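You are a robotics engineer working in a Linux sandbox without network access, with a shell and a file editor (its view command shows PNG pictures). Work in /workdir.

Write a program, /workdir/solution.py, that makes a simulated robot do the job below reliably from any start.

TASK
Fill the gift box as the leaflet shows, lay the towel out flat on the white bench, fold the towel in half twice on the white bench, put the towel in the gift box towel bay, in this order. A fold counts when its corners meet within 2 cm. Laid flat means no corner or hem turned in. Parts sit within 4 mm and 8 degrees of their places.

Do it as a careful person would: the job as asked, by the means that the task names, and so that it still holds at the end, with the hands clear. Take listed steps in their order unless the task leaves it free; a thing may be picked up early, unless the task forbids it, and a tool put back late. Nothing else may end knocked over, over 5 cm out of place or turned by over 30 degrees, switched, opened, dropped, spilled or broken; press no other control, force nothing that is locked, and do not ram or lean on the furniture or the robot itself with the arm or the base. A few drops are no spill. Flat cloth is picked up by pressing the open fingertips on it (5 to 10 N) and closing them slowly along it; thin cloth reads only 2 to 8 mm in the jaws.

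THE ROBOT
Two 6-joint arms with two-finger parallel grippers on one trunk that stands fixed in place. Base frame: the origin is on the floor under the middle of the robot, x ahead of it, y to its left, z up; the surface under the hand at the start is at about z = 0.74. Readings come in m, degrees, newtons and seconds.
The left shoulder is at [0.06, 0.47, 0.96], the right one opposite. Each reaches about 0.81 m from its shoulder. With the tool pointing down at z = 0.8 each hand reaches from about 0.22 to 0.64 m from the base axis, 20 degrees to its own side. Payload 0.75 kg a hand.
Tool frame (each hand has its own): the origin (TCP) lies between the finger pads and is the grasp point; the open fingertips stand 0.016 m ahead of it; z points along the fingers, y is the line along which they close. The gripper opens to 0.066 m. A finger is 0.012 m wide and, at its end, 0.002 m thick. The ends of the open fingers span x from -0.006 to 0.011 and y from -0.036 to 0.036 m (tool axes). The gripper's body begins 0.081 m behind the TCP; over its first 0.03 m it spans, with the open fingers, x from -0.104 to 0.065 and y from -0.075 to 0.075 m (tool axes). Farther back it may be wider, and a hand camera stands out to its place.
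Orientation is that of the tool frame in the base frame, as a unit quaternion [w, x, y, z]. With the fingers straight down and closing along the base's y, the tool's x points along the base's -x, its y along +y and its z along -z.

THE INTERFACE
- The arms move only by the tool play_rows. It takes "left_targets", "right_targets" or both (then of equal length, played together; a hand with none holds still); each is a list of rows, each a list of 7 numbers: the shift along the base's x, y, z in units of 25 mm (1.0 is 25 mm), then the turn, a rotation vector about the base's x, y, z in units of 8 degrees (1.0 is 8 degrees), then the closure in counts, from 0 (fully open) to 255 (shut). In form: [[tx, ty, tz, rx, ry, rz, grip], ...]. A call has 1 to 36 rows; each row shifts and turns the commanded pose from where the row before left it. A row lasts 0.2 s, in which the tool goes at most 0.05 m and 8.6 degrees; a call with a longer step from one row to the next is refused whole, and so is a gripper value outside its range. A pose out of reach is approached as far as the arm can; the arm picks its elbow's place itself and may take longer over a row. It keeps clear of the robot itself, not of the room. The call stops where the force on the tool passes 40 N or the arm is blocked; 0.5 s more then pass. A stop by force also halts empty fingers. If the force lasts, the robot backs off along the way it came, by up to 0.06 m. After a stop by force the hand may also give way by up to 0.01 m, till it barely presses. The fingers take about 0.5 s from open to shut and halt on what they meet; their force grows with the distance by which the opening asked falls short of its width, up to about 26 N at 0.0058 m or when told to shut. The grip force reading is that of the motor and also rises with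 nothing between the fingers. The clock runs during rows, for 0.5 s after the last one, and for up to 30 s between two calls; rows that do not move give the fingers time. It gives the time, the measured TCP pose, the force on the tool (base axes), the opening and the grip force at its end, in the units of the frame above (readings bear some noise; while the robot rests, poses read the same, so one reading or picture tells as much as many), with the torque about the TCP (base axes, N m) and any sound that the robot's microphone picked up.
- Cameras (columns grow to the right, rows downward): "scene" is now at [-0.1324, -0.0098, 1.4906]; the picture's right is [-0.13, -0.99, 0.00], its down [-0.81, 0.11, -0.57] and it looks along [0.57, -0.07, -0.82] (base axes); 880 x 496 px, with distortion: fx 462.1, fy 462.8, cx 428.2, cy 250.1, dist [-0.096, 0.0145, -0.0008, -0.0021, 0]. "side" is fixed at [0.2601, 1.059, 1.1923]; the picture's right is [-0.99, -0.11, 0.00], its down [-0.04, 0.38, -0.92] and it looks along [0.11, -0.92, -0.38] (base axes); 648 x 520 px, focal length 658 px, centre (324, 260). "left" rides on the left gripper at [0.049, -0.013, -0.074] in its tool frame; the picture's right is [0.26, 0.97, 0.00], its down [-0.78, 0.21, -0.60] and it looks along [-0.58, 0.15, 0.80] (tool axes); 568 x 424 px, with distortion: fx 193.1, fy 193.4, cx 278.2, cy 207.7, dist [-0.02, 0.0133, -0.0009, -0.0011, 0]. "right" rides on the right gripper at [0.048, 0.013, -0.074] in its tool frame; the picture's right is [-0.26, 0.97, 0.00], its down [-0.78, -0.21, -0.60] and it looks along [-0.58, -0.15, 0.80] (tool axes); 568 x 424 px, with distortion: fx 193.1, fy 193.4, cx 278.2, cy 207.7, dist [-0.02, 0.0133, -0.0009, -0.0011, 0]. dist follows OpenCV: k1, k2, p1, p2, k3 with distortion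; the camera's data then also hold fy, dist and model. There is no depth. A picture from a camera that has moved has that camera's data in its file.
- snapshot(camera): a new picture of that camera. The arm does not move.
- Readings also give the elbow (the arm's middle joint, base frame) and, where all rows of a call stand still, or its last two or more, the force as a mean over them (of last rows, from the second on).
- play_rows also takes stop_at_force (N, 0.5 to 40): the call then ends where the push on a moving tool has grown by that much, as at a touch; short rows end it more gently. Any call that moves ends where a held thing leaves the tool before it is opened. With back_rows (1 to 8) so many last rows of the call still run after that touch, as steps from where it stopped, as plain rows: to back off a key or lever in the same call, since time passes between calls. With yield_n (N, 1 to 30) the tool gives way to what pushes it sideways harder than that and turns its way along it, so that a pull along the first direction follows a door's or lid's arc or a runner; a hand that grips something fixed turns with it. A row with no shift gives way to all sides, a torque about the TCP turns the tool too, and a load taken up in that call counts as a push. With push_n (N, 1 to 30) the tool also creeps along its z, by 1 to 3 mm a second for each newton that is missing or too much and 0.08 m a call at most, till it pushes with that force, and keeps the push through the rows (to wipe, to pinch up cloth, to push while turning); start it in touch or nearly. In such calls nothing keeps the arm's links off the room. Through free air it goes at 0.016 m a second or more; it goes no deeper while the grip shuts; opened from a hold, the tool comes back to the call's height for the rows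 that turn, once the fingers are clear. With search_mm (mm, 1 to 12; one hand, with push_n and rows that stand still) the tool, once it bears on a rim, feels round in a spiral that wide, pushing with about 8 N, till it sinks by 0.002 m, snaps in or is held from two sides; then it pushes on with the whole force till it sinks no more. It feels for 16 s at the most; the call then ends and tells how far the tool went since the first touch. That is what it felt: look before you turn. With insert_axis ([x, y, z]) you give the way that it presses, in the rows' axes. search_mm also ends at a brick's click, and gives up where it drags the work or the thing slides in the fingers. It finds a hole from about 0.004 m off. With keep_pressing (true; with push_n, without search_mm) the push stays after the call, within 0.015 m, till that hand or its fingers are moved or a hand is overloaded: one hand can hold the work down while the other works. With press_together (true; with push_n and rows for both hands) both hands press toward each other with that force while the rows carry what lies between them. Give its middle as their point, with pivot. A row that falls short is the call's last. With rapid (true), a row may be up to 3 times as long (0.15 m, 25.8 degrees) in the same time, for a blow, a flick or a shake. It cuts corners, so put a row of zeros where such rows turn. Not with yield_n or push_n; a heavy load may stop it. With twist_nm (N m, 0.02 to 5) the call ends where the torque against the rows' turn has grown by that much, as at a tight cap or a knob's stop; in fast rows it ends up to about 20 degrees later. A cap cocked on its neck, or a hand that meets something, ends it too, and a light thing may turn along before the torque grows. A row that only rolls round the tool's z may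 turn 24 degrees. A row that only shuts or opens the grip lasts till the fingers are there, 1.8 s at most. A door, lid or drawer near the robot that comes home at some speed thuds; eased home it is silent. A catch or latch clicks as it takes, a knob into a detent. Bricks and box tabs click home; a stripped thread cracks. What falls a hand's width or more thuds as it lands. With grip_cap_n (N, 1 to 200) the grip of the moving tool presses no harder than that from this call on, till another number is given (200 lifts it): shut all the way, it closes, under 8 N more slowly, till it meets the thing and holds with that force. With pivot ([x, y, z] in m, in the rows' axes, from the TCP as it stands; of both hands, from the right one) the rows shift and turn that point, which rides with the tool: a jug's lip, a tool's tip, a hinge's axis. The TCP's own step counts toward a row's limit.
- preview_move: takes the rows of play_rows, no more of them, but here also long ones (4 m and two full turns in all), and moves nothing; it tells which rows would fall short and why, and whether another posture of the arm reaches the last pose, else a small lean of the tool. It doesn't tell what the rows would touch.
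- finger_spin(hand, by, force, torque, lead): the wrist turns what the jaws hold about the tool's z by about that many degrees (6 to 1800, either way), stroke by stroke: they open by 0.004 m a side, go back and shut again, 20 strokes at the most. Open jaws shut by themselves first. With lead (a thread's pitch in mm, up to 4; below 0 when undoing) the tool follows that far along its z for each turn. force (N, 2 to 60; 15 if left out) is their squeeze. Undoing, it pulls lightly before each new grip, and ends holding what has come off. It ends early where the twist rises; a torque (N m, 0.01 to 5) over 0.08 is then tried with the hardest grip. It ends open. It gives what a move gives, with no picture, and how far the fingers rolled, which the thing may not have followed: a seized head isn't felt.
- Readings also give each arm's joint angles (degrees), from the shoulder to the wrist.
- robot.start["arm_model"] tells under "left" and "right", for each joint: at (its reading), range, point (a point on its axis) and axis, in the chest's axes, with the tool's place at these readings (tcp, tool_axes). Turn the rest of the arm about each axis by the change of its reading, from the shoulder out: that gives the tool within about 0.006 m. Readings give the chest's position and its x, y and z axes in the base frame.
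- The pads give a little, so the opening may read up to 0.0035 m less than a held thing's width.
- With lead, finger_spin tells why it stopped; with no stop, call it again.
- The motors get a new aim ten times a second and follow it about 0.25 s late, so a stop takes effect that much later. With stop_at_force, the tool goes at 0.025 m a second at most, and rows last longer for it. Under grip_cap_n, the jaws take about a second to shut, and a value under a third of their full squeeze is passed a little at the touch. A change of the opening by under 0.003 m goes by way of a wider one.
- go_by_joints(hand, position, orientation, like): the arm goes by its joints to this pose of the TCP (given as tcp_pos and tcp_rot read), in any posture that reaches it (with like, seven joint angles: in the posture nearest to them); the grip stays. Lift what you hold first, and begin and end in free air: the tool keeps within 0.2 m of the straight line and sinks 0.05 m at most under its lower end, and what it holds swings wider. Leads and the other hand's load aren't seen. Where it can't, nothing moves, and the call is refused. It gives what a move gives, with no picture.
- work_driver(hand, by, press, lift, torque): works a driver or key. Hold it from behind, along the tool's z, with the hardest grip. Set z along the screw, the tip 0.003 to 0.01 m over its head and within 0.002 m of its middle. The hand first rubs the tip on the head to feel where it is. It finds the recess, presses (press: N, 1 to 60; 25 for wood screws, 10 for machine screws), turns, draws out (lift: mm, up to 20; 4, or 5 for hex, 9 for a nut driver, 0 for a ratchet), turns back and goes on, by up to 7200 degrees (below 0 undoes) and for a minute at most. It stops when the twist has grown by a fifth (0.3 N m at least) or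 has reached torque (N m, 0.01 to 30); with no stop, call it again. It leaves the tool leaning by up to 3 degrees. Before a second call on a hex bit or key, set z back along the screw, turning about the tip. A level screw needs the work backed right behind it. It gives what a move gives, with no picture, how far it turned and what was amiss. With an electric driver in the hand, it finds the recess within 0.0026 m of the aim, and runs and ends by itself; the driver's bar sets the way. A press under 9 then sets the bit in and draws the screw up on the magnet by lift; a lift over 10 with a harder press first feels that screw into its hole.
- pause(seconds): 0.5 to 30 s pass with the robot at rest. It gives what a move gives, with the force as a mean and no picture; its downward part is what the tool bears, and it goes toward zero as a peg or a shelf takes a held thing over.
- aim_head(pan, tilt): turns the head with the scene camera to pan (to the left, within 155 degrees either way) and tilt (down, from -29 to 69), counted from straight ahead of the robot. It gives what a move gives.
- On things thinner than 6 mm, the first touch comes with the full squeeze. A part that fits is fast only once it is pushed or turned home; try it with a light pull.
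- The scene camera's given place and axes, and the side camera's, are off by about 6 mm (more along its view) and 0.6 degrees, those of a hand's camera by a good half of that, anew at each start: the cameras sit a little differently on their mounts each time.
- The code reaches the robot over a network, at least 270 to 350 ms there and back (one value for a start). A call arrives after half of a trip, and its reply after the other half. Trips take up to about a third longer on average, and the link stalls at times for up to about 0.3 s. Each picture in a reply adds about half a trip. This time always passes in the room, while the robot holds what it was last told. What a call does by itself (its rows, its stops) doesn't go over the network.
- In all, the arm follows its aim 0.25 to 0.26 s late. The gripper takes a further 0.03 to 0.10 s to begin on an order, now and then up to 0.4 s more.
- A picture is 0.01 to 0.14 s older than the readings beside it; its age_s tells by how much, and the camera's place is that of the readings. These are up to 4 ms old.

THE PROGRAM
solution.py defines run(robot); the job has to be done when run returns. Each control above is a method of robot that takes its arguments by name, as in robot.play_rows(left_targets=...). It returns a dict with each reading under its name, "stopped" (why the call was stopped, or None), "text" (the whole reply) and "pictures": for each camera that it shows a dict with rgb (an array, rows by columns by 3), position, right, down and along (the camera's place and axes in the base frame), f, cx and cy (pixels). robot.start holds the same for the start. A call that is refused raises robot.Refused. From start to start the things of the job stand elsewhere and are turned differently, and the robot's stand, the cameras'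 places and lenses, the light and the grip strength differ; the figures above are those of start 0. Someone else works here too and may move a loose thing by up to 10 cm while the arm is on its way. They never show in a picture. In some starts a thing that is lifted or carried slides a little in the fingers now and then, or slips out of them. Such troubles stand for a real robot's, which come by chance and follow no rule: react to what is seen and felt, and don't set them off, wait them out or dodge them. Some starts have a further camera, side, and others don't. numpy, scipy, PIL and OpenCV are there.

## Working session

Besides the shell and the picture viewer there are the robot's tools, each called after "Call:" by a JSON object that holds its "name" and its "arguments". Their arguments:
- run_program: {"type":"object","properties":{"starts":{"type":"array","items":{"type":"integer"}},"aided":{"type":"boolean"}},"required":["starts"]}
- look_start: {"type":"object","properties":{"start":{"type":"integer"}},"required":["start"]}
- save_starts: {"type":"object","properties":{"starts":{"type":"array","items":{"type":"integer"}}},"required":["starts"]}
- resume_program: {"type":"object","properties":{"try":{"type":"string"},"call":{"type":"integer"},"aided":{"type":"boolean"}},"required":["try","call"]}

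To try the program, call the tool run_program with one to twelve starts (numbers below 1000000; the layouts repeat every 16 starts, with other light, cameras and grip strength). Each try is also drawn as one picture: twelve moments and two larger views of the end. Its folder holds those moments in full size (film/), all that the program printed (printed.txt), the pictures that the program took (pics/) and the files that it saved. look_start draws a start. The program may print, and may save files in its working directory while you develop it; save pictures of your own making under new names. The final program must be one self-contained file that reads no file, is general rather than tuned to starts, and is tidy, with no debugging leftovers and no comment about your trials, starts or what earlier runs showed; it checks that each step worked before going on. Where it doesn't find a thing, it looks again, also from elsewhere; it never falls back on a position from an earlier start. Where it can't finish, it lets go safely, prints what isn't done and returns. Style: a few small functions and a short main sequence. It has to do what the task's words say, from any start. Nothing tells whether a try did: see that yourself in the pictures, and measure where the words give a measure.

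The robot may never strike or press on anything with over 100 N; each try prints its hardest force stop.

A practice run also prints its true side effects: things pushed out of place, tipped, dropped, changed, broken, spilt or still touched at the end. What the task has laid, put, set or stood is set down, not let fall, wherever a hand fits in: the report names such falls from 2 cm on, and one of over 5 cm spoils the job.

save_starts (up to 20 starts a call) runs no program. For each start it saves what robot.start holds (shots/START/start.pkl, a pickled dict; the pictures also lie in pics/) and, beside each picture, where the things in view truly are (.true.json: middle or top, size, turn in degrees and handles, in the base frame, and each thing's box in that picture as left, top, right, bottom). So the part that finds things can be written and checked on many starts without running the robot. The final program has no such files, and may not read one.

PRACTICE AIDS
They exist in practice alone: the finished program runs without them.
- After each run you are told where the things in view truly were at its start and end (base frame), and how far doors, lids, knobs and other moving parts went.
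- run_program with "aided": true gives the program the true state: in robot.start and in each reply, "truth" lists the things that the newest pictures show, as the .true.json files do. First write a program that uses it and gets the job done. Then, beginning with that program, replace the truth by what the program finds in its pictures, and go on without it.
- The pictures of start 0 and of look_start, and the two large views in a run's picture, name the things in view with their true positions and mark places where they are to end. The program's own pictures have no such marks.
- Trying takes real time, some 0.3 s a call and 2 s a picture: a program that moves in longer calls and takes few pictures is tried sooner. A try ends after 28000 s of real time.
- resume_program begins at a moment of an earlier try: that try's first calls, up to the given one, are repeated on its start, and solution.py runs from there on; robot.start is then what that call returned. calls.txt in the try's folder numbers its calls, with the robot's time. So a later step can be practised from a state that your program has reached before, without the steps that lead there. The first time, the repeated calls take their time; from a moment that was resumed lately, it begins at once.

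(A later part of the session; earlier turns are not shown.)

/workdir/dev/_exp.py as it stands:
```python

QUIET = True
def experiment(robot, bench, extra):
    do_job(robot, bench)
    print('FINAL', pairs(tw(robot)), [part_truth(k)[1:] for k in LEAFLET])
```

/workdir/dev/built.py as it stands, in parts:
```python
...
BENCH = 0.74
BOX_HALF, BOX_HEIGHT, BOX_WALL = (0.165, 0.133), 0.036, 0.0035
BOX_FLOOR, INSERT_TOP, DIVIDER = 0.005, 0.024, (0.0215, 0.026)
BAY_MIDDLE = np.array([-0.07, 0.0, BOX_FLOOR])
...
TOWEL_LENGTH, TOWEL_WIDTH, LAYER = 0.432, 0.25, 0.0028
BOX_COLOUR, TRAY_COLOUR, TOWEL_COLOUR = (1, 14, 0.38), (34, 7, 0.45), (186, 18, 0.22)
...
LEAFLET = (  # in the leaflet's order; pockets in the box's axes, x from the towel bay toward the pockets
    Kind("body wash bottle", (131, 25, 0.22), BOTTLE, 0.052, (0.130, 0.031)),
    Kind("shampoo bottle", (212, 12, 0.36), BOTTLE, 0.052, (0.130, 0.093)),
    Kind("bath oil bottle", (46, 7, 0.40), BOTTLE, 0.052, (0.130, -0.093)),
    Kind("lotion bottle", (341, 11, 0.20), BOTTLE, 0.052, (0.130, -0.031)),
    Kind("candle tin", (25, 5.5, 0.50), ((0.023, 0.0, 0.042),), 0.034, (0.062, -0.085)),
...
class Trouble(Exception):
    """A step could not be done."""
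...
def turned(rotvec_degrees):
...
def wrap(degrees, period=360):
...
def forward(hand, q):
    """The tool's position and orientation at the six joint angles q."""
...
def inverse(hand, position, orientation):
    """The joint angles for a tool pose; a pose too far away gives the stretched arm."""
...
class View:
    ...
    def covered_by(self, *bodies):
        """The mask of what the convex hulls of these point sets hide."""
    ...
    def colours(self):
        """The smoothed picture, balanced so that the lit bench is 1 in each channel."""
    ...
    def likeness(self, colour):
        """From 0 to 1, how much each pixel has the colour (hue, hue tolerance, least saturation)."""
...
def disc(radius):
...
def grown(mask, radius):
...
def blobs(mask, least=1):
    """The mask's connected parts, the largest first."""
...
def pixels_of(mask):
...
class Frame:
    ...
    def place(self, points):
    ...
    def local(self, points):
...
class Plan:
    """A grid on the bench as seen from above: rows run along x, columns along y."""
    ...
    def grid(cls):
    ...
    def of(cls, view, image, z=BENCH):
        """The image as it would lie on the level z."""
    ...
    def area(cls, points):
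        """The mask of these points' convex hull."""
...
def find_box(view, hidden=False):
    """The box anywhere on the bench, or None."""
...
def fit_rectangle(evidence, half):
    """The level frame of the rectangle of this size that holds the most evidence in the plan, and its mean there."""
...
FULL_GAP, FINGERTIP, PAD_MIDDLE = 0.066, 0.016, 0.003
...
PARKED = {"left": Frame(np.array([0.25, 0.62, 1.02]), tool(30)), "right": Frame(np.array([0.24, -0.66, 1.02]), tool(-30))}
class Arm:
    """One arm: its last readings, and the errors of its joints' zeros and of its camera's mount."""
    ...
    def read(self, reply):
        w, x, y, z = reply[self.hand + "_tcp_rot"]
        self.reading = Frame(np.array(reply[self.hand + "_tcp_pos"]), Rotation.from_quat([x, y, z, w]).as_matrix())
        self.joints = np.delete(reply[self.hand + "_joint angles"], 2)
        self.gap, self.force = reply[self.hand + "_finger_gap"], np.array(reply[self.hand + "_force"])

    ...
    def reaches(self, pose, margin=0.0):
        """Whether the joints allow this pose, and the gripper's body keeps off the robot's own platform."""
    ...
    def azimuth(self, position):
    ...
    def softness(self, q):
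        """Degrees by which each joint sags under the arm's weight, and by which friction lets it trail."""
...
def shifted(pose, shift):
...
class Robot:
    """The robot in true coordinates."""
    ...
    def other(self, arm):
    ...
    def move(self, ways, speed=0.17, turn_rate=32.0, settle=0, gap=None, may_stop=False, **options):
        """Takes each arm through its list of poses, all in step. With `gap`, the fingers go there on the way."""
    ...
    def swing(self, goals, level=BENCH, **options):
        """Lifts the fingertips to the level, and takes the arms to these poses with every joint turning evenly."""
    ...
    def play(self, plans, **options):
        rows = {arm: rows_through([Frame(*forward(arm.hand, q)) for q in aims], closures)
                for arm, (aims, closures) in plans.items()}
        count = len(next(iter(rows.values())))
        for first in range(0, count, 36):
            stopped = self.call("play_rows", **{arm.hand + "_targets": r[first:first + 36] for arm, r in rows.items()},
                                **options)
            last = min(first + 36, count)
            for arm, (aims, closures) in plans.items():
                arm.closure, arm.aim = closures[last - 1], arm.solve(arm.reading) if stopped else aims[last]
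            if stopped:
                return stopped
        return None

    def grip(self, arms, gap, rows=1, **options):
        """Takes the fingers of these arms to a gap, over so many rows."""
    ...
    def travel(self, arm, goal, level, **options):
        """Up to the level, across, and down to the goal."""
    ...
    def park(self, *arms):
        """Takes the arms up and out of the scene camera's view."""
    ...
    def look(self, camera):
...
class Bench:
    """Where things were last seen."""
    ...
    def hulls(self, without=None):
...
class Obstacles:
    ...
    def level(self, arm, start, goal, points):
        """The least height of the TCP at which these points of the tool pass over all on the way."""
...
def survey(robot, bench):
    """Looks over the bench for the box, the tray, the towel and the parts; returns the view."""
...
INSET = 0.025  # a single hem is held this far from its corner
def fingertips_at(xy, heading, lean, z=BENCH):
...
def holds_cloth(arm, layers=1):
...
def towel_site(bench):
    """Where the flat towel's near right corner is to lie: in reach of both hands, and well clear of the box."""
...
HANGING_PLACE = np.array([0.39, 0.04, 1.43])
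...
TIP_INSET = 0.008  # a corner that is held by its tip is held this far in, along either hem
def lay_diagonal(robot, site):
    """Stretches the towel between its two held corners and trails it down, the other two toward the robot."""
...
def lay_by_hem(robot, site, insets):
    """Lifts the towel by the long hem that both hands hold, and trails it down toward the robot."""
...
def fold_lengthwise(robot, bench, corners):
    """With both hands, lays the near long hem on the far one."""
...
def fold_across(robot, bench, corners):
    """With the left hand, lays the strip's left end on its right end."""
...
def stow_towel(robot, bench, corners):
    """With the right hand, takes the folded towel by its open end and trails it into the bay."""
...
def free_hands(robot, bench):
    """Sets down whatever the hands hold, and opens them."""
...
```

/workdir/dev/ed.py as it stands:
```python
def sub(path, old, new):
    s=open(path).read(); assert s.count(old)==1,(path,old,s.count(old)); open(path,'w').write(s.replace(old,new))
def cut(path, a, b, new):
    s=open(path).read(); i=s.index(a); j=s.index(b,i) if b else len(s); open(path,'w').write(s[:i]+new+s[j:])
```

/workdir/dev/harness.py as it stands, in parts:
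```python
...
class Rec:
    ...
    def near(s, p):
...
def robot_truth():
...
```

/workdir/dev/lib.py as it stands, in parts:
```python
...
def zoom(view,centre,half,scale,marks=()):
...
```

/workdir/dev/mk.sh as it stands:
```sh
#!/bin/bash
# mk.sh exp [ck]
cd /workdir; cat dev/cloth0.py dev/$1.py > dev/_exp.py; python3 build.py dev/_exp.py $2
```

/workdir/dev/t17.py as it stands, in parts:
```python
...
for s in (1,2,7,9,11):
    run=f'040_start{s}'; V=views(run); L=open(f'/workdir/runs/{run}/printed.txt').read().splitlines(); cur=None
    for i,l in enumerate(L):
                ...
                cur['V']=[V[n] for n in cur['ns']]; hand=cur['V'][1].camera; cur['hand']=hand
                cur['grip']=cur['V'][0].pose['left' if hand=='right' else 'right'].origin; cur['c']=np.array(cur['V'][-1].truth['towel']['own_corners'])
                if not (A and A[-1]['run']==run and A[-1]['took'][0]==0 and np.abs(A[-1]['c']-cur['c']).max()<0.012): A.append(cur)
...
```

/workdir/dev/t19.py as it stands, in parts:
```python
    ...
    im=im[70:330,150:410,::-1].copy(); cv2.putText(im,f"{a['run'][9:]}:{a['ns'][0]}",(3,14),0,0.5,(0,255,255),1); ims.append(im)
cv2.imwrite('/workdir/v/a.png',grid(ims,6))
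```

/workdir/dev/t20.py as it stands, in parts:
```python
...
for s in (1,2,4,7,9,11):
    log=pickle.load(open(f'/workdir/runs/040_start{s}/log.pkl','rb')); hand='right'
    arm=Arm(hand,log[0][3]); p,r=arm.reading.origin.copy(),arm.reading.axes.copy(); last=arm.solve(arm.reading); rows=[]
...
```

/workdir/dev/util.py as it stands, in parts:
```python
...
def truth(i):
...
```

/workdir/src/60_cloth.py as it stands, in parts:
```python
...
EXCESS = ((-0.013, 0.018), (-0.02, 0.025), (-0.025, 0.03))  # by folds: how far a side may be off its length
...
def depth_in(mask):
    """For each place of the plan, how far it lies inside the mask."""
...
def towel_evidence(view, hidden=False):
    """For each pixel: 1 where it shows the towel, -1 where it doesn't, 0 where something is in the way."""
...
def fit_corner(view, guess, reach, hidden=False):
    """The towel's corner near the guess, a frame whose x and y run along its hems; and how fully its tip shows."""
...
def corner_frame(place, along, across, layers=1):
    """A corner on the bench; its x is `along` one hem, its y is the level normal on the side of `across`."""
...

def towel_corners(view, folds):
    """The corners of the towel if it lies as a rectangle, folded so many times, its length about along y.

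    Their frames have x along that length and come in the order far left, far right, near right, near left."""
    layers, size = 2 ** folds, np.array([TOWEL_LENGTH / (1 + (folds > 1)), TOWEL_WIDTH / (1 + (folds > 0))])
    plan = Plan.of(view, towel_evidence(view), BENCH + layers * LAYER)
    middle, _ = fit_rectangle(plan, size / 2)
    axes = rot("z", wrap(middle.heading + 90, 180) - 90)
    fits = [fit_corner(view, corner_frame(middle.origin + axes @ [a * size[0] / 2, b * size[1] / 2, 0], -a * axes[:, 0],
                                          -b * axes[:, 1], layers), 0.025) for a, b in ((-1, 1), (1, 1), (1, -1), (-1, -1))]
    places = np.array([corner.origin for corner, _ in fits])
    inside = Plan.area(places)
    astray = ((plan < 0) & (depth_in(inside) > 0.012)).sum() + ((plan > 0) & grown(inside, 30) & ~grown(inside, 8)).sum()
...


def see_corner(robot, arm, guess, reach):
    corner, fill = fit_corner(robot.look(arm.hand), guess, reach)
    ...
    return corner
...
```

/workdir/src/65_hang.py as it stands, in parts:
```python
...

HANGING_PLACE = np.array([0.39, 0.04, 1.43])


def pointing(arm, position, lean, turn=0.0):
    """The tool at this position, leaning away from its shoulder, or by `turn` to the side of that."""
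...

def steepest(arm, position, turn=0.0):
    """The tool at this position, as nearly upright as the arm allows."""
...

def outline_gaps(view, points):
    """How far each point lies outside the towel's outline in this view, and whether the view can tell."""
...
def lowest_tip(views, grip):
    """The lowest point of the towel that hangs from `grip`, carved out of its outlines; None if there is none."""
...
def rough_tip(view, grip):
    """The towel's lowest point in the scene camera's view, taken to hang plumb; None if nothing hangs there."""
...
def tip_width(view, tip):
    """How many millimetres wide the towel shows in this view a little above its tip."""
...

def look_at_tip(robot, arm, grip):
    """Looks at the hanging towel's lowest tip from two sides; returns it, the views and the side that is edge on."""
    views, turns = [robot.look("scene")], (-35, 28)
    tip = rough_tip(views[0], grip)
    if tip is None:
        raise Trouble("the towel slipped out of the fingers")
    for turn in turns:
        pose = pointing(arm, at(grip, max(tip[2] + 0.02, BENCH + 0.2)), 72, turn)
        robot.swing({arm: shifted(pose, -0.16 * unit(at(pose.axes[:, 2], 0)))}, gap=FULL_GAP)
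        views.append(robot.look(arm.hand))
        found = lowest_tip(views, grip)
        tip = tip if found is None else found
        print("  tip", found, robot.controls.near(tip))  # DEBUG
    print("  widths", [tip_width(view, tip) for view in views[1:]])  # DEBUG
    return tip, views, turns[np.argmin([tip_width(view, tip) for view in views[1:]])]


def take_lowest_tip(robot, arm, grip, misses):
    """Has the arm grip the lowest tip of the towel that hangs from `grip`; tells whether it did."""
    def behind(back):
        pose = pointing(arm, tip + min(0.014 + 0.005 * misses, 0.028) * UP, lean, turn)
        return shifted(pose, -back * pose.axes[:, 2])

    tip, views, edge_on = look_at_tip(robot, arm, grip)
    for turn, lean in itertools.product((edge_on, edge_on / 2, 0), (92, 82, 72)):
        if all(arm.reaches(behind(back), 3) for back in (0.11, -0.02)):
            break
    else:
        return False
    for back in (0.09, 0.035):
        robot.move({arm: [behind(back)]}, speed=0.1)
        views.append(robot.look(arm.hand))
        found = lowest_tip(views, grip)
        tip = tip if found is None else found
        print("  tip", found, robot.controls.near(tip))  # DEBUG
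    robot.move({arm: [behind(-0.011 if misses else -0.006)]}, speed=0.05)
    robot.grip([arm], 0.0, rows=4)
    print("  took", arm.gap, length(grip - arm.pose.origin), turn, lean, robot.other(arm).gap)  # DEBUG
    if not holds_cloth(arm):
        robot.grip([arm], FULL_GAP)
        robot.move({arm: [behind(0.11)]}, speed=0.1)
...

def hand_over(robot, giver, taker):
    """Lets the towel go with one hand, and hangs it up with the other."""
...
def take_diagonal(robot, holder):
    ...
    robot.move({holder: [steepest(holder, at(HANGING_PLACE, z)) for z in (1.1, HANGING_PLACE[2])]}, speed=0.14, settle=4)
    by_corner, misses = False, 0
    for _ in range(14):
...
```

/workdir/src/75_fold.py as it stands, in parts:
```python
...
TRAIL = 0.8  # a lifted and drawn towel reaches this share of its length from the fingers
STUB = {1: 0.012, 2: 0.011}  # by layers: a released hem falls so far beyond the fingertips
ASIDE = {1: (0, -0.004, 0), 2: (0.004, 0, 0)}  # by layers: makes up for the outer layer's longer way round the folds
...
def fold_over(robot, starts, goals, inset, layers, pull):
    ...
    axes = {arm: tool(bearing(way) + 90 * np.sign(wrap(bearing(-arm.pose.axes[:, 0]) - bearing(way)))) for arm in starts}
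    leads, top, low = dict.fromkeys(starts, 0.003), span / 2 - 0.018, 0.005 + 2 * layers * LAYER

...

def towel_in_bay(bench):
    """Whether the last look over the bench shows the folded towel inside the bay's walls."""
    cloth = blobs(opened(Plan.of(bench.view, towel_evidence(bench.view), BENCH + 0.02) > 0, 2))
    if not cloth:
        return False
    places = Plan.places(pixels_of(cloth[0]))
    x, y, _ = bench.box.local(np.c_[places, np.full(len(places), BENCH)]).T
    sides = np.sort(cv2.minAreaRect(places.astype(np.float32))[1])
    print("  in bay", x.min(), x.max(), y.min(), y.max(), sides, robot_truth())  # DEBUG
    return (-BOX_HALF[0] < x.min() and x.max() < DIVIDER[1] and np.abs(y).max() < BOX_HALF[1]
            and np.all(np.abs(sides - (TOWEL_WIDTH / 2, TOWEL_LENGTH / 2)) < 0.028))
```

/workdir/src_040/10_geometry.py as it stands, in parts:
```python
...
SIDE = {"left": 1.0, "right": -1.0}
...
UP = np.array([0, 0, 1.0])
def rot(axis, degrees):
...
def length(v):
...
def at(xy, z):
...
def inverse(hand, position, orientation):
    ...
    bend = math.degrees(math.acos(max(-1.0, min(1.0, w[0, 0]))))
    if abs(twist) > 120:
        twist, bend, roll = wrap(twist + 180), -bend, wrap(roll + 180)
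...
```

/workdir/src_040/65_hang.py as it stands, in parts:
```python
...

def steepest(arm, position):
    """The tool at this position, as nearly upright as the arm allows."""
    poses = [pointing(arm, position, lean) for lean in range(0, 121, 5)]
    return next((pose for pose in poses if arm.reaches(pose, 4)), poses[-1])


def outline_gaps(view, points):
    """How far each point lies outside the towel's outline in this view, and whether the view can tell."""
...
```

```bash
cd /workdir; PYTHONPATH=dev python3 - <<'E'
from ed import *
sub('src/10_geometry.py','if abs(twist) > 120:','if abs(twist) > 90:')
p='src/65_hang.py'
cut(p,'def steepest','def outline_gaps','''def steepest(arm, position):
    """The tool at this position, as nearly upright as the arm allows."""
    poses = [pointing(arm, position, lean) for lean in range(0, 121, 5)]
    return next((pose for pose in poses if arm.reaches(pose, 4)), poses[-1])


''')
cut(p,'def look_at_tip','def hand_over','''def look_at_tip(robot, arm, grip):
    """Looks at the hanging towel's lowest tip from two sides; returns it, the views and the side nearer to edge on."""
    views = [robot.look("scene")]
    tip = rough_tip(views[0], grip)
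    if tip is None:
        raise Trouble("the towel slipped out of the fingers")
    for turn in (-28, 25):
        way = rot("z", arm.azimuth(grip) + turn * SIDE[arm.hand])[:, 0]
        robot.swing({arm: pointing(arm, at(grip - 0.16 * way, max(tip[2] + 0.02, BENCH + 0.18)), 72)}, gap=FULL_GAP)
        views.append(robot.look(arm.hand))
        found = lowest_tip(views, grip)
        tip = tip if found is None else found
        print("  tip", found, robot.controls.near(tip))  # DEBUG
    print("  widths", [tip_width(view, tip) for view in views[1:]])  # DEBUG
    return tip, views, -1 if tip_width(views[1], tip) < tip_width(views[2], tip) else 1


def take_lowest_tip(robot, arm, grip, misses):
    """Has the arm grip the lowest tip of the towel that hangs from `grip`; tells whether it did.

    After each miss it comes from another side and grips higher. The wrist turns aside only while the tool is level."""
    def behind(back, turn):
        pose = pointing(arm, tip + (0.014 + 0.004 * misses) * UP, 92, turn)
        return shifted(pose, -back * pose.axes[:, 2])

    tip, views, side = look_at_tip(robot, arm, grip)
    turns = [turn for turn in side * (1, -1, 0)[misses % 3] * np.array([30, 15, 0])
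             if arm.reaches(behind(0.12, turn), 3) and arm.reaches(behind(-0.02, turn), 3)]
    if not turns:
        raise Trouble(f"the towel's lowest corner hangs out of the {arm.hand} arm's reach")
    for way in ((0.12, 0), (0.09, turns[0])), ((0.035, turns[0]),):
        robot.move({arm: [behind(*step) for step in way]}, speed=0.1)
        views.append(robot.look(arm.hand))
        found = lowest_tip(views, grip)
        tip = tip if found is None else found
        print("  tip", found, robot.controls.near(tip))  # DEBUG
    robot.move({arm: [behind(-0.011 if misses else -0.006, turns[0])]}, speed=0.05)
    robot.grip([arm], 0.0, rows=4)
    print("  took", arm.gap, round(length(grip - arm.pose.origin), 3), turns[0], arm.joints, robot.other(arm).gap)  # DEBUG
    if holds_cloth(arm):
        robot.move({arm: [pointing(arm, arm.pose.origin + 0.015 * UP, 92)]})
        return holds_cloth(arm)
    robot.grip([arm], FULL_GAP)
    robot.move({arm: [behind(0.08, turns[0]), behind(0.12, 0)]}, speed=0.1)
    return False


''')
cut(p,'    by_corner, misses = False, 0',None,'''    for handovers in range(5):
        taker = robot.other(holder)
        if not any(take_lowest_tip(robot, taker, holder.pose.origin, misses) for misses in range(5)):
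            break
        if handovers and length(holder.pose.origin - taker.pose.origin) > LEAST_DIAGONAL:
            return
        hand_over(robot, holder, taker)
        holder = taker
    raise Trouble("two opposite corners of the towel could not be found")


''')
sub(p,"HANGING_PLACE = np.array([0.39, 0.04, 1.43])\n","HANGING_PLACE = np.array([0.39, 0.04, 1.43])\nLEAST_DIAGONAL = 0.415  # between two hands that hold opposite corners, once the lower one has eased off\n")
p='src/75_fold.py'
sub(p,"dict.fromkeys(starts, 0.003), span","dict.fromkeys(starts, 0.004 * layers), span")
sub(p,"STUB = {1: 0.012, 2: 0.011}","STUB = {1: 0.012, 2: 0.012}")
E
cd dev; cat > t23.py <<'E'
from lib import *
import re
ims=[]
for s in (1,2,9,11,7):
    run=f'040_start{s}'; V=views(run); L=open(f'/workdir/runs/{run}/printed.txt').read().splitlines()
    for l in L:
        m=re.match(r'== checkpoint done(\d)_(\d+)',l)
        if m and m[1] in '234':
            v=V[int(m[2])]; c=np.array(v.truth['towel']['own_corners']); 
            t=blobs(v.likeness(TOWEL_COLOUR)>0.5)[0]; ctr=pixels_of(t).mean(0)
            im=zoom(v,ctr,(125 if m[1]=='2' else 75),2 if m[1]=='2' else 4)[:,:,::-1]; im=cv2.resize(im,(400,400)); cv2.putText(im,f'{s}:{m[2]}',(3,14),0,0.5,(0,0,255),1); ims.append(im)
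            print(s,m[1],m[2],[round(1000*length((c[i]-c[j])[:2])) for i in range(4) for j in range(i) if length(c[i]-c[j])<0.3])
cv2.imwrite('/workdir/v/a.png',grid(ims,4))
E
python3 t23.py
```

```text
1 2 421 [1, 6]
1 3 448 [15, 13, 13, 8, 14, 5]
1 4 464 [16, 9, 7, 125, 139, 133]
2 2 350 [7, 4]
2 3 373 [6, 14, 10, 6, 12, 17]
2 4 389 [158, 15, 143, 1, 159, 16]
9 2 376 [3, 4]
9 3 399 [3, 6, 4, 204, 204, 201]
9 2 576 [8, 4]
9 3 595 [8, 16, 11, 3, 7, 13]
```

View /workdir/v/a.png

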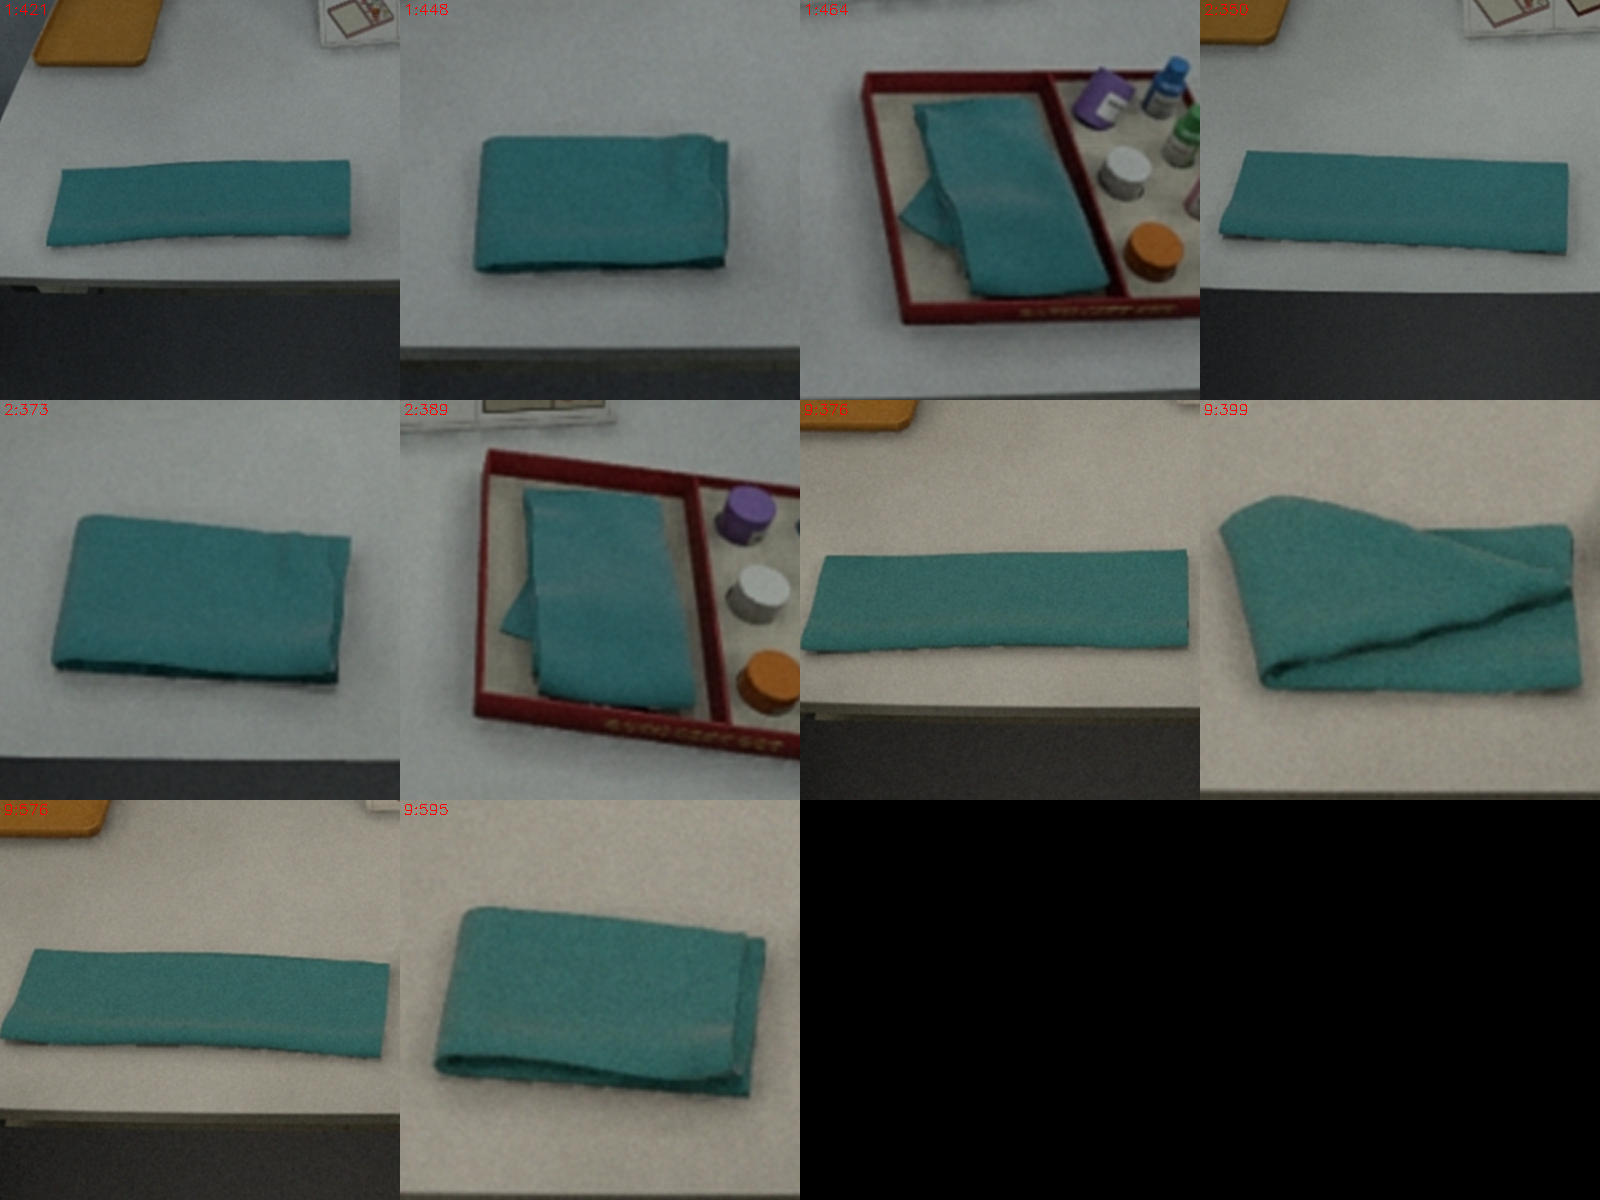

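```bash
cd /workdir; PYTHONPATH=dev python3 - <<'E'
from ed import *
p='src/60_cloth.py'
cut(p,'def towel_corners','def see_corner','''def grooves(view, z):
    """The part of the plan where a dark line shows on the level z, as along a hem that lies on cloth."""
    shade = cv2.GaussianBlur(Plan.of(view, np.log(np.maximum(view.colours[..., 1], 0.02)), z), (0, 0), 0.6)
    return cv2.morphologyEx(shade, cv2.MORPH_BLACKHAT, disc(3)) > 0.1


def towel_corners(view, folds, floor=0.0, hidden=False):
    """The corners of the towel if it lies as a smooth rectangle, folded so many times; else None.

    Their frames have x along its length and come in the order far left, far right, near right, near left."""
    layers, size = 2 ** folds, np.array([TOWEL_LENGTH / (1 + (folds > 1)), TOWEL_WIDTH / (1 + (folds > 0))])
    plan = Plan.of(view, towel_evidence(view, hidden), BENCH + floor + layers * LAYER)
    middle, _ = fit_rectangle(plan, size / 2)
    axes, fits = rot("z", wrap(middle.heading + 90, 180) - 90), []
    for a, b in ((-1, 1), (1, 1), (1, -1), (-1, -1)):
        guess = corner_frame(middle.origin + axes @ at(size * (a, b) / 2, 0), -a * axes[:, 0], -b * axes[:, 1], layers)
        fits.append(fit_corner(view, shifted(guess, floor * UP), 0.025, hidden))
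    places = np.array([corner.origin for corner, _ in fits])
    inside = Plan.area(places)
    astray = ((plan < 0) & (depth_in(inside) > 0.012) | (plan > 0) & grown(inside, 30) & ~grown(inside, 6)
              | (plan > 0) & grooves(view, BENCH + floor + layers * LAYER) & (depth_in(inside) > 0.024)).sum()
    excess = np.linalg.norm(places - np.roll(places, -1, 0), axis=1) - np.tile(size, 2)
    print("  corners", places[:, :2].round(3).tolist(), [round(float(f), 2) for _, f in fits], astray, (excess * 1000).round(), ((plan > 0) & grooves(view, BENCH + floor + layers * LAYER) & (depth_in(inside) > 0.024)).sum())  # DEBUG
    print("  truth", robot_truth())  # DEBUG
    least, most = EXCESS[folds]
    if min(fill for _, fill in fits) < 0.75 or astray * Plan.CELL ** 2 > 0.0001 or excess.min() < least or excess.max() > most:
        return None
    return [corner for corner, _ in fits]


''')
p='src/75_fold.py'
cut(p,'def towel_in_bay',None,'''def towel_in_bay(bench):
    """Whether the last look over the bench shows the towel, neatly folded, inside the bay's walls."""
    view, (a, b) = bench.view, BOX_HALF
    rim = [(-a, -b), (DIVIDER[1], -b), (DIVIDER[1], b), (-a, b)]
    walls = [bench.box.place([(*end, z) for end in ends for z in (0.02, BOX_HEIGHT)]) for ends in zip(rim, np.roll(rim, 1, 0))]
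    hidden = view.covered_by(*walls, *bench.hulls()) & (view.likeness(TOWEL_COLOUR) < 0.5)
    corners = towel_corners(view, 2, BOX_FLOOR, hidden)
    return bool(corners) and all(np.all(np.abs(bench.box.local(corner.origin) - BAY_MIDDLE)[:2] < (0.097, b + 0.003))
                                 for corner in corners)


''')
E
cd dev; cat > t24.py <<'E'
from lib import *
import re,built
built.robot_truth=lambda:''
for s in (1,2,9,11,7):
    run=f'040_start{s}'; V=views(run); L=open(f'/workdir/runs/{run}/printed.txt').read().splitlines()
    for l in L:
        m=re.match(r'== checkpoint done(\d)_(\d+)',l)
        if m and m[1] in '1234':
            v=V[int(m[2])]; print(s,m[1],m[2],v.truth['towel'].get('lies_open'))
            if m[1]=='4':
                b=Bench(); b.view=v; b.box=find_box(v)[0]; b.packed=set(LEAFLET); print(towel_in_bay(b))
            else: print(bool(towel_corners(v,int(m[1])-1)))
E
python3 t24.py | grep -v truth | sed 's/\[\[.*\]\]//' | paste - - -
```

```text
1 1 394 1.0	  corners  [1.0, 1.0, 1.0, 1.0] 0 [14. 10.  7.  6.] 0	True
1 2 421 0.51	  corners  [1.0, 1.0, 1.0, 1.0] 0 [18.  7.  4.  9.] 0	True
1 3 448 0.26	  corners  [1.0, 0.94, 0.98, 0.99] 0 [11. 14.  0. 21.] 0	True
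1 4 464 0.27	  corners  [1.0, 1.0, 1.0, 1.0] 153 [ 7.  6.  6. -3.] 0	False
1 1 636 0.89	  corners  [1.0, 1.0, 1.0, 1.0] 0 [ 19. -14.   9. -27.] 0	False
2 1 316 1.0	  corners  [1.0, 1.0, 1.0, 1.0] 0 [12.  2. -5.  7.] 0	True
2 2 350 0.51	  corners  [1.0, 1.0, 1.0, 1.0] 0 [14.  9. 14.  2.] 0	True
2 3 373 0.26	  corners  [1.0, 1.0, 1.0, 0.99] 0 [ 6.  7. -1. 18.] 0	True
2 4 389 0.26	  corners  [0.98, 1.0, 1.0, 0.99] 30 [ 8. -2.  7.  1.] 0	False
9 1 341 1.0	  corners  [1.0, 1.0, 1.0, 1.0] 0 [11.  6. -2. -1.] 0	True
9 2 376 0.51	  corners  [1.0, 1.0, 1.0, 1.0] 0 [10.  8.  8.  6.] 0	True
9 3 399 0.3	  corners  [1.0, 1.0, 1.0, 0.96] 331 [24.  7. -3. 37.] 305	False
9 1 475 0.96	  corners  [1.0, 1.0, 1.0, 1.0] 0 [  9. -28.   3.  12.] 0	False
9 1 555 1.0	  corners  [1.0, 1.0, 1.0, 1.0] 0 [8. 5. 1. 5.] 0	True
9 2 576 0.51	  corners  [1.0, 1.0, 1.0, 1.0] 0 [10.  4.  5.  2.] 0	True
9 3 595 0.26	  corners  [1.0, 1.0, 1.0, 1.0] 0 [ 7.  6. -3. 16.] 0	True
```

```bash
cd /workdir/dev; cat > mock.py <<'E'
from lib import *
import built
built.robot_truth=lambda:''; built.part_truth=lambda k:''; built.tw=lambda *a:np.zeros((0,3)); built.pairs=lambda c:''; built.checkpoint=lambda *a:None
class Mock:
    class Refused(Exception): pass
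    def __init__(s):
        s.p={h:[PARKED[h].origin.copy(),PARKED[h].axes.copy(),0.066] for h in SIDE}; s.held=0.003; s.start=s.reply(); s.n=0; s.rows=0
    def near(s,p): return ''
    def reply(s):
        o={'stopped':None}
        for h,(p,r,g) in s.p.items():
            q=inverse(h,p,r); a=Arm.__new__(Arm); a.hand=h; q=q+a.softness(q)[0]; p,r=forward(h,q)
            x,y,z,w=Rotation.from_matrix(r).as_quat()
            o.update({h+'_tcp_pos':p,h+'_tcp_rot':[w,x,y,z],h+'_joint angles':np.insert(q,2,0),h+'_finger_gap':g,h+'_force':[0,0,10]})
        return o
    def play_rows(s,**a):
        s.n+=1
        for h in SIDE:
            for t in a.get(h+'_targets',[]):
                assert length(np.array(t[:3]))<=2 and length(np.array(t[3:6]))*8<=8.6 and 0<=t[6]<=255,(h,t); s.rows+=1
                s.p[h]=[s.p[h][0]+np.array(t[:3])*0.025,turned(np.array(t[3:6])*8)@s.p[h][1],max(s.held,0.066*(1-t[6]/255))]
            assert len(a.get(h+'_targets',[]))<=36
        return s.reply()
E
cat > t25.py <<'E'
from mock import *
V=views('040_start2'); c=Mock(); r=Robot(c); b=Bench(); r.look=lambda cam:V[373]
b.packed=set(LEAFLET); survey(r,b); site=towel_site(b); print(site)
built.see_corner=lambda robot,arm,g,reach:g; built.lower_hem=lambda *a:0.012; built.fit_corner_=built.fit_corner
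C=[towel_corners(V[n],k) for k,n in enumerate((316,350,373))]
built.fit_corner=lambda v,g,*a:(g,1)
fold_lengthwise(r,b,C[0]); r.park(); c.held=0.0045; fold_across(r,b,C[1]); r.park(); c.held=0.0075; stow_towel(r,b,C[2]); r.park(); print(c.n)
c.held=0.003
for hand in SIDE:
  for z in (0.93,1.0,1.18):
    h=r.arms[hand]; t=r.other(h); r.travel(h,fingertips_at((0.4,0.1),h.azimuth(np.array((0.4,0.1))),20,0.86),0.9); r.grip([h],0)
    r.move({h:[steepest(h,at(HANGING_PLACE,zz)) for zz in (1.1,HANGING_PLACE[2])]},speed=0.14)
    tip=np.array([0.37,0.06,z]); built.rough_tip=lambda *a:tip; built.lowest_tip=lambda *a:tip
    c.held=0; take_lowest_tip(r,t,h.pose.origin,0); c.held=0.003; take_lowest_tip(r,t,h.pose.origin,1)
    if z==1.0: hand_over(r,h,t); free_hands(r,b)
    elif z>1: free_hands(r,b)
    else: lay_diagonal(r,site); lay_diagonal(r,site); lay_by_hem(r,site,{h:INSET,t:TIP_INSET})
    r.park()
E
python3 t25.py 2>&1 | grep -vE "^  (tip|touch|widths|goal|truth|corners)" | cut -c1-150 | tail -32; cd ..; dev/mk.sh e_all; python3 -m pyflakes solution.py 2>&1 | head
```

```text
Traceback (most recent call last):
  File "/workdir/dev/t25.py", line 3, in <module>
    b.packed=set(LEAFLET); survey(r,b); site=towel_site(b); print(site)
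                           ~~~~~~^^^^^
  File "/workdir/dev/built.py", line 872, in survey
    found = find_box(view, view.covered_by(*(part_hull(kind, bench.pocket(kind), 0.003) for kind in bench.packed)))
                           ~~~~~~~~~~~~~~~^^^^^^^^^^^^^^^^^^^^^^^^^^^^^^^^^^^^^^^^^^^^^^^^^^^^^^^^^^^^^^^^^^^^^^^^
  File "/workdir/dev/built.py", line 872, in <genexpr>
    found = find_box(view, view.covered_by(*(part_hull(kind, bench.pocket(kind), 0.003) for kind in bench.packed)))
                                                             ~~~~~~~~~~~~^^^^^^
  File "/workdir/dev/built.py", line 810, in pocket
    return Frame(self.box.place(at(kind.pocket, BOX_FLOOR)), self.box.axes)
                 ^^^^^^^^^^^^^^
AttributeError: 'NoneType' object has no attribute 'place'
python3.13: No module named pyflakes
```

```bash
cd /workdir/dev; sed -i 's/^b.packed=set(LEAFLET); survey(r,b)/survey(r,b); b.packed=set(LEAFLET); survey(r,b)/' t25.py; python3 t25.py 2>&1 | grep -vE "^  (tip|touch|widths|goal|truth|corners)" | cut -c1-150 | tail -32
```

```text
[ 0.285 -0.06   0.74 ]
  scoop [('left', 0.003), ('right', 0.003)]
  misses [0, 0] [array([0.445, 0.35 , 0.747]), array([ 0.426, -0.048,  0.744])] 

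  scoop [('left', 0.0045)]
  misses [0] [array([0.358, 0.045, 0.75 ])] 

  scoop [('right', 0.0075)]


31
  took 0 0.49 30 [ 71.662  41.812  92.979  50.991 -59.588 -34.077] 0.003
  took 0.003 0.487 -30 [ 48.102  41.783  91.945 -51.109 -58.699  34.829] 0.003
  took 0 0.42 30 [ 71.662  33.315  92.434  55.716 -54.193 -42.733] 0.003
  took 0.003 0.417 -30 [ 48.102  33.453  91.215 -56.018 -53.32   43.616] 0.003
  took 0 0.24 30 [ 71.662  20.704  76.283  80.016 -42.915 -78.401] 0.003
  took 0.003 0.238 -30 [ 48.102  21.393  74.428 -81.154 -42.338  79.997] 0.003
  took 0 0.486 30 [ 68.279  30.252 117.982  49.381 -69.916 -24.085] 0.003
  took 0.003 0.482 -30 [ 38.09   29.942 117.206 -49.154 -68.98   24.753] 0.003
  took 0 0.416 30 [ 68.279  19.411 117.423  53.275 -62.791 -33.8  ] 0.003
  took 0.003 0.412 -30 [ 38.09   19.309 116.459 -53.207 -61.845  34.501] 0.003
  took 0 0.235 30 [ 68.279   2.232 101.771  74.298 -47.769 -69.7  ] 0.003
  took 0.003 0.231 -30 [ 38.09    2.701 100.377 -74.863 -47.007  70.715] 0.003
```

```bash
cd /workdir; dev/mk.sh e_all
```

```text
(no output)
```

Call:
{"name": "run_program", "arguments": {"starts": [19,21,22,24,26,28], "aided": true}}

```text
start 19: the program ran to its end; ended at 789 s after 533 calls; force stops 0; side effects: none; picture: runs/041_start19/film.png
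truly, at the start (base frame, m): gift box middle [0.526, -0.361, 0.758], turned -174.0 degrees; shampoo bottle middle [0.416, 0.224, 0.781], turned -71.0 degrees; body wash bottle middle [0.585, 0.011, 0.781], turned -83.0 degrees; lotion bottle middle [0.522, -0.015, 0.781], turned -150.0 degrees; bath oil bottle middle [0.322, -0.064, 0.781], turned 6.0 degrees; bath salt jar middle [0.324, -0.164, 0.766], turned 79.0 degrees; hand cream jar middle [0.659, 0.201, 0.763], turned 84.0 degrees; candle tin middle [0.41, 0.145, 0.761], turned -14.0 degrees; towel middle [0.456, 0.381, 0.772], its own corners [[0.357, 0.392, 0.747], [0.449, 0.438, 0.747], [0.592, 0.332, 0.743], [0.472, 0.443, 0.764]], 24% lying open; white bench top [0.59, 0.02, 0.74], turned -90.0 degrees; gift box towel bay top [0.595, -0.354, 0.744], turned -174.0 degrees
truly, at the end (base frame, m): gift box middle [0.527, -0.361, 0.758], turned -174.0 degrees; shampoo bottle middle [0.407, -0.467, 0.785], turned 145.0 degrees; body wash bottle middle [0.402, -0.405, 0.785], turned -115.0 degrees; lotion bottle middle [0.394, -0.343, 0.785], turned -104.0 degrees; bath oil bottle middle [0.39, -0.28, 0.785], turned -21.0 degrees; bath salt jar middle [0.306, -0.182, 0.766], turned 93.0 degrees; hand cream jar middle [0.467, -0.367, 0.767], turned -1.0 degrees; candle tin middle [0.457, -0.283, 0.765], turned 61.0 degrees; towel middle [0.456, 0.381, 0.772], its own corners [[0.357, 0.392, 0.747], [0.449, 0.438, 0.747], [0.592, 0.332, 0.743], [0.472, 0.443, 0.764]], 24% lying open; white bench top [0.59, 0.02, 0.74], turned -90.0 degrees; gift box towel bay top [0.597, -0.354, 0.744], turned -174.0 degrees; grey lead middle [0.385, -0.805, 0.743]; towel tray middle [0.439, 0.439, 0.751], turned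 -112.0 degrees; grey plug middle [0.523, -0.759, 0.746], turned -90.0 degrees; grey plug middle [0.523, -0.851, 0.746], turned -90.0 degrees

start 21: the program ran to its end; ended at 281 s after 155 calls; force stops 0; side effects: none; picture: runs/041_start21/film.png
truly, at the start (base frame, m): gift box middle [0.491, -0.3, 0.758], turned 21.0 degrees; shampoo bottle middle [0.418, 0.005, 0.781], turned 144.0 degrees; body wash bottle middle [0.616, 0.056, 0.781], turned 147.0 degrees; lotion bottle middle [0.551, -0.005, 0.781], turned 95.0 degrees; bath oil bottle middle [0.272, 0.232, 0.781], turned -179.0 degrees; bath salt jar middle [0.324, 0.124, 0.766], turned -22.0 degrees; hand cream jar middle [0.348, 0.018, 0.763], turned -163.0 degrees; candle tin middle [0.447, 0.201, 0.761], turned -114.0 degrees; towel middle [0.455, 0.381, 0.77], its own corners [[0.334, 0.455, 0.746], [0.449, 0.441, 0.748], [0.587, 0.32, 0.747], [0.494, 0.451, 0.747]], 25% lying open; white bench top [0.59, 0.02, 0.74], turned -90.0 degrees; gift box towel bay top [0.425, -0.325, 0.744], turned 21.0 degrees; towel tray middle [0.507, 0.41, 0.751], turned -83.0 degrees
truly, at the end (base frame, m): gift box middle [0.49, -0.3, 0.758], turned 21.0 degrees; shampoo bottle middle [0.468, -0.048, 0.781], turned 120.0 degrees; body wash bottle middle [0.602, -0.224, 0.785], turned 84.0 degrees; lotion bottle middle [0.551, -0.005, 0.781], turned 95.0 degrees; bath oil bottle middle [0.272, 0.232, 0.781], turned -179.0 degrees; bath salt jar middle [0.324, 0.124, 0.766], turned -22.0 degrees; hand cream jar middle [0.348, 0.018, 0.763], turned -163.0 degrees; candle tin middle [0.447, 0.201, 0.761], turned -114.0 degrees; towel middle [0.455, 0.381, 0.77], its own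 corners [[0.334, 0.455, 0.746], [0.449, 0.441, 0.748], [0.587, 0.32, 0.747], [0.494, 0.451, 0.747]], 25% lying open; white bench top [0.59, 0.02, 0.74], turned -90.0 degrees; gift box towel bay top [0.425, -0.325, 0.744], turned 21.0 degrees; grey lead middle [0.385, -0.805, 0.743]; grey plug middle [0.523, -0.759, 0.746], turned -90.0 degrees; towel tray middle [0.507, 0.41, 0.751], turned -83.0 degrees

start 22: the program ran to its end; ended at 535 s after 331 calls; force stops 0; side effects: none; picture: runs/041_start22/film.png
truly, at the start (base frame, m): gift box middle [0.504, -0.318, 0.758], turned 106.0 degrees; shampoo bottle middle [0.327, 0.215, 0.781], turned -94.0 degrees; body wash bottle middle [0.587, 0.164, 0.781], turned -130.0 degrees; lotion bottle middle [0.305, 0.132, 0.781], turned 115.0 degrees; bath oil bottle middle [0.594, -0.044, 0.781], turned -25.0 degrees; bath salt jar middle [0.458, -0.049, 0.766], turned 4.0 degrees; hand cream jar middle [0.386, 0.008, 0.763], turned 24.0 degrees; candle tin middle [0.443, 0.239, 0.761], turned 111.0 degrees; towel middle [0.457, 0.479, 0.772], its own corners [[0.359, 0.49, 0.747], [0.449, 0.538, 0.747], [0.586, 0.416, 0.747], [0.474, 0.535, 0.769]], 23% lying open; white bench top [0.59, 0.12, 0.74], turned -90.0 degrees; gift box towel bay top [0.522, -0.386, 0.744], turned 106.0 degrees
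truly, at the end (base frame, m): gift box middle [0.5, -0.319, 0.758], turned 106.0 degrees; shampoo bottle middle [0.303, -0.027, 0.781], turned -110.0 degrees; body wash bottle middle [0.46, -0.183, 0.777], turned 117.0 degrees; lotion bottle middle [0.305, 0.132, 0.781], turned 115.0 degrees; bath oil bottle middle [0.594, -0.044, 0.781], turned -25.0 degrees; bath salt jar middle [0.458, -0.049, 0.766], turned 4.0 degrees; hand cream jar middle [0.386, 0.008, 0.763], turned 24.0 degrees; candle tin middle [0.443, 0.239, 0.761], turned 111.0 degrees; towel middle [0.457, 0.479, 0.772], its own corners [[0.359, 0.49, 0.747], [0.449, 0.538, 0.747], [0.586, 0.416, 0.747], [0.474, 0.535, 0.769]], 23% lying open; white bench top [0.59, 0.12, 0.74], turned -90.0 degrees; gift box towel bay top [0.52, -0.386, 0.744], turned 106.0 degrees; grey lead middle [0.384, -0.705, 0.743]; towel tray middle [0.479, 0.483, 0.751], turned -96.0 degrees; grey plug middle [0.522, -0.659, 0.746], turned -90.0 degrees; grey plug middle [0.522, -0.751, 0.746], turned -90.0 degrees; green plug middle [0.525, -0.813, 0.746], turned -90.0 degrees

start 24: the program ran to its end; ended at 432 s after 233 calls; force stops 0; side effects: none; picture: runs/041_start24/film.png
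truly, at the start (base frame, m): gift box middle [0.471, -0.405, 0.758], turned -18.0 degrees; shampoo bottle middle [0.504, 0.006, 0.781], turned 71.0 degrees; body wash bottle middle [0.489, -0.159, 0.781], turned -155.0 degrees; lotion bottle middle [0.58, -0.132, 0.781], turned 100.0 degrees; bath oil bottle middle [0.404, -0.119, 0.781], turned 5.0 degrees; bath salt jar middle [0.319, 0.187, 0.766], turned 63.0 degrees; hand cream jar middle [0.305, -0.06, 0.763], turned 127.0 degrees; candle tin middle [0.416, -0.052, 0.761], turned -54.0 degrees; towel middle [0.458, 0.329, 0.772], its own corners [[0.348, 0.345, 0.766], [0.446, 0.388, 0.747], [0.598, 0.289, 0.743], [0.462, 0.405, 0.752]], 23% lying open; white bench top [0.59, -0.03, 0.74], turned -90.0 degrees; gift box towel bay top [0.405, -0.384, 0.744], turned -18.0 degrees; towel tray middle [0.495, 0.398, 0.751], turned -68.0 degrees
truly, at the end (base frame, m): gift box middle [0.471, -0.405, 0.758], turned -18.0 degrees; shampoo bottle middle [0.624, -0.355, 0.785], turned 76.0 degrees; body wash bottle middle [0.605, -0.414, 0.785], turned 174.0 degrees; lotion bottle middle [0.585, -0.472, 0.785], turned 117.0 degrees; bath oil bottle middle [0.568, -0.532, 0.785], turned -48.0 degrees; bath salt jar middle [0.316, 0.196, 0.766], turned 63.0 degrees; hand cream jar middle [0.529, -0.423, 0.767], turned 73.0 degrees; candle tin middle [0.504, -0.505, 0.765], turned -108.0 degrees; towel middle [0.458, 0.329, 0.772], its own corners [[0.348, 0.345, 0.766], [0.446, 0.388, 0.747], [0.598, 0.289, 0.743], [0.462, 0.405, 0.752]], 23% lying open; white bench top [0.59, -0.03, 0.74], turned -90.0 degrees; gift box towel bay top [0.404, -0.383, 0.744], turned -18.0 degrees; grey lead middle [0.384, -0.855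, 0.743]; grey plug middle [0.522, -0.809, 0.746], turned -90.0 degrees; towel tray middle [0.495, 0.398, 0.751], turned -68.0 degrees

start 26: the program ran to its end; ended at 233 s after 97 calls; force stops 0; side effects: none; picture: runs/041_start26/film.png
truly, at the start (base frame, m): gift box middle [0.449, -0.406, 0.758], turned 175.0 degrees; shampoo bottle middle [0.286, -0.063, 0.781], turned 10.0 degrees; body wash bottle middle [0.521, -0.009, 0.781], turned -41.0 degrees; lotion bottle middle [0.273, -0.156, 0.781], turned 34.0 degrees; bath oil bottle middle [0.387, 0.043, 0.781], turned -135.0 degrees; bath salt jar middle [0.504, -0.139, 0.766], turned -103.0 degrees; hand cream jar middle [0.598, -0.099, 0.763], turned -148.0 degrees; candle tin middle [0.6, 0.024, 0.761], turned 15.0 degrees; towel middle [0.405, 0.233, 0.772], its own corners [[0.308, 0.242, 0.747], [0.397, 0.288, 0.747], [0.551, 0.183, 0.767], [0.419, 0.294, 0.761]], 23% lying open; white bench top [0.54, -0.13, 0.74], turned -90.0 degrees; gift box towel bay top [0.519, -0.412, 0.744], turned 175.0 degrees; towel tray middle [0.421, 0.268, 0.751], turned -78.0 degrees; leaflet middle [0.742, -0.298, 0.873], turned -91.0 degrees
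truly, at the end (base frame, m): gift box middle [0.449, -0.406, 0.758], turned 175.0 degrees; shampoo bottle middle [0.286, -0.063, 0.781], turned 10.0 degrees; body wash bottle middle [0.521, -0.009, 0.781], turned -41.0 degrees; lotion bottle middle [0.273, -0.156, 0.781], turned 34.0 degrees; bath oil bottle middle [0.387, 0.043, 0.781], turned -135.0 degrees; bath salt jar middle [0.504, -0.139, 0.766], turned -103.0 degrees; hand cream jar middle [0.598, -0.099, 0.763], turned -148.0 degrees; candle tin middle [0.6, 0.024, 0.761], turned 15.0 degrees; towel middle [0.405, 0.233, 0.772], its own corners [[0.308, 0.242, 0.747], [0.397, 0.288, 0.747], [0.551, 0.183, 0.767], [0.419, 0.294, 0.761]], 23% lying open; white bench top [0.54, -0.13, 0.74], turned -90.0 degrees; gift box towel bay top [0.519, -0.412, 0.744], turned 175.0 degrees; grey lead middle [0.335, -0.955, 0.743]; grey plug middle [0.473, -0.909, 0.746], turned -90.0 degrees

start 28: the program ran to its end; ended at 596 s after 365 calls; force stops 0; side effects: none; picture: runs/041_start28/film.png
truly, at the start (base frame, m): gift box middle [0.47, -0.436, 0.758], turned 123.0 degrees; shampoo bottle middle [0.298, 0.027, 0.781], turned 91.0 degrees; body wash bottle middle [0.565, 0.143, 0.781], turned -138.0 degrees; lotion bottle middle [0.617, -0.122, 0.781], turned -94.0 degrees; bath oil bottle middle [0.366, -0.066, 0.781], turned -78.0 degrees; bath salt jar middle [0.355, -0.139, 0.766], turned -62.0 degrees; hand cream jar middle [0.283, -0.178, 0.763], turned 3.0 degrees; candle tin middle [0.608, 0.074, 0.761], turned -44.0 degrees; towel middle [0.455, 0.28, 0.769], its own corners [[0.338, 0.299, 0.743], [0.464, 0.344, 0.747], [0.582, 0.227, 0.747], [0.446, 0.361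, 0.753]], 23% lying open; white bench top [0.59, -0.08, 0.74], turned -90.0 degrees; gift box towel bay top [0.508, -0.495, 0.744], turned 123.0 degrees
truly, at the end (base frame, m): gift box middle [0.468, -0.439, 0.758], turned 123.0 degrees; shampoo bottle middle [0.318, -0.382, 0.785], turned 46.0 degrees; body wash bottle middle [0.37, -0.348, 0.785], turned 167.0 degrees; lotion bottle middle [0.424, -0.313, 0.785], turned -102.0 degrees; bath oil bottle middle [0.475, -0.279, 0.785], turned -108.0 degrees; bath salt jar middle [0.355, -0.139, 0.766], turned -62.0 degrees; hand cream jar middle [0.283, -0.178, 0.763], turned 3.0 degrees; candle tin middle [0.318, -0.076, 0.761], turned -67.0 degrees; towel middle [0.455, 0.28, 0.769], its own corners [[0.338, 0.299, 0.743], [0.464, 0.344, 0.747], [0.582, 0.227, 0.747], [0.446, 0.361, 0.753]], 23% lying open; white bench top [0.59, -0.08, 0.74], turned -90.0 degrees; gift box towel bay top [0.506, -0.497, 0.744], turned 123.0 degrees; grey lead middle [0.384, -0.905, 0.743]; grey plug middle [0.522, -0.859, 0.746], turned -90.0 degrees
```

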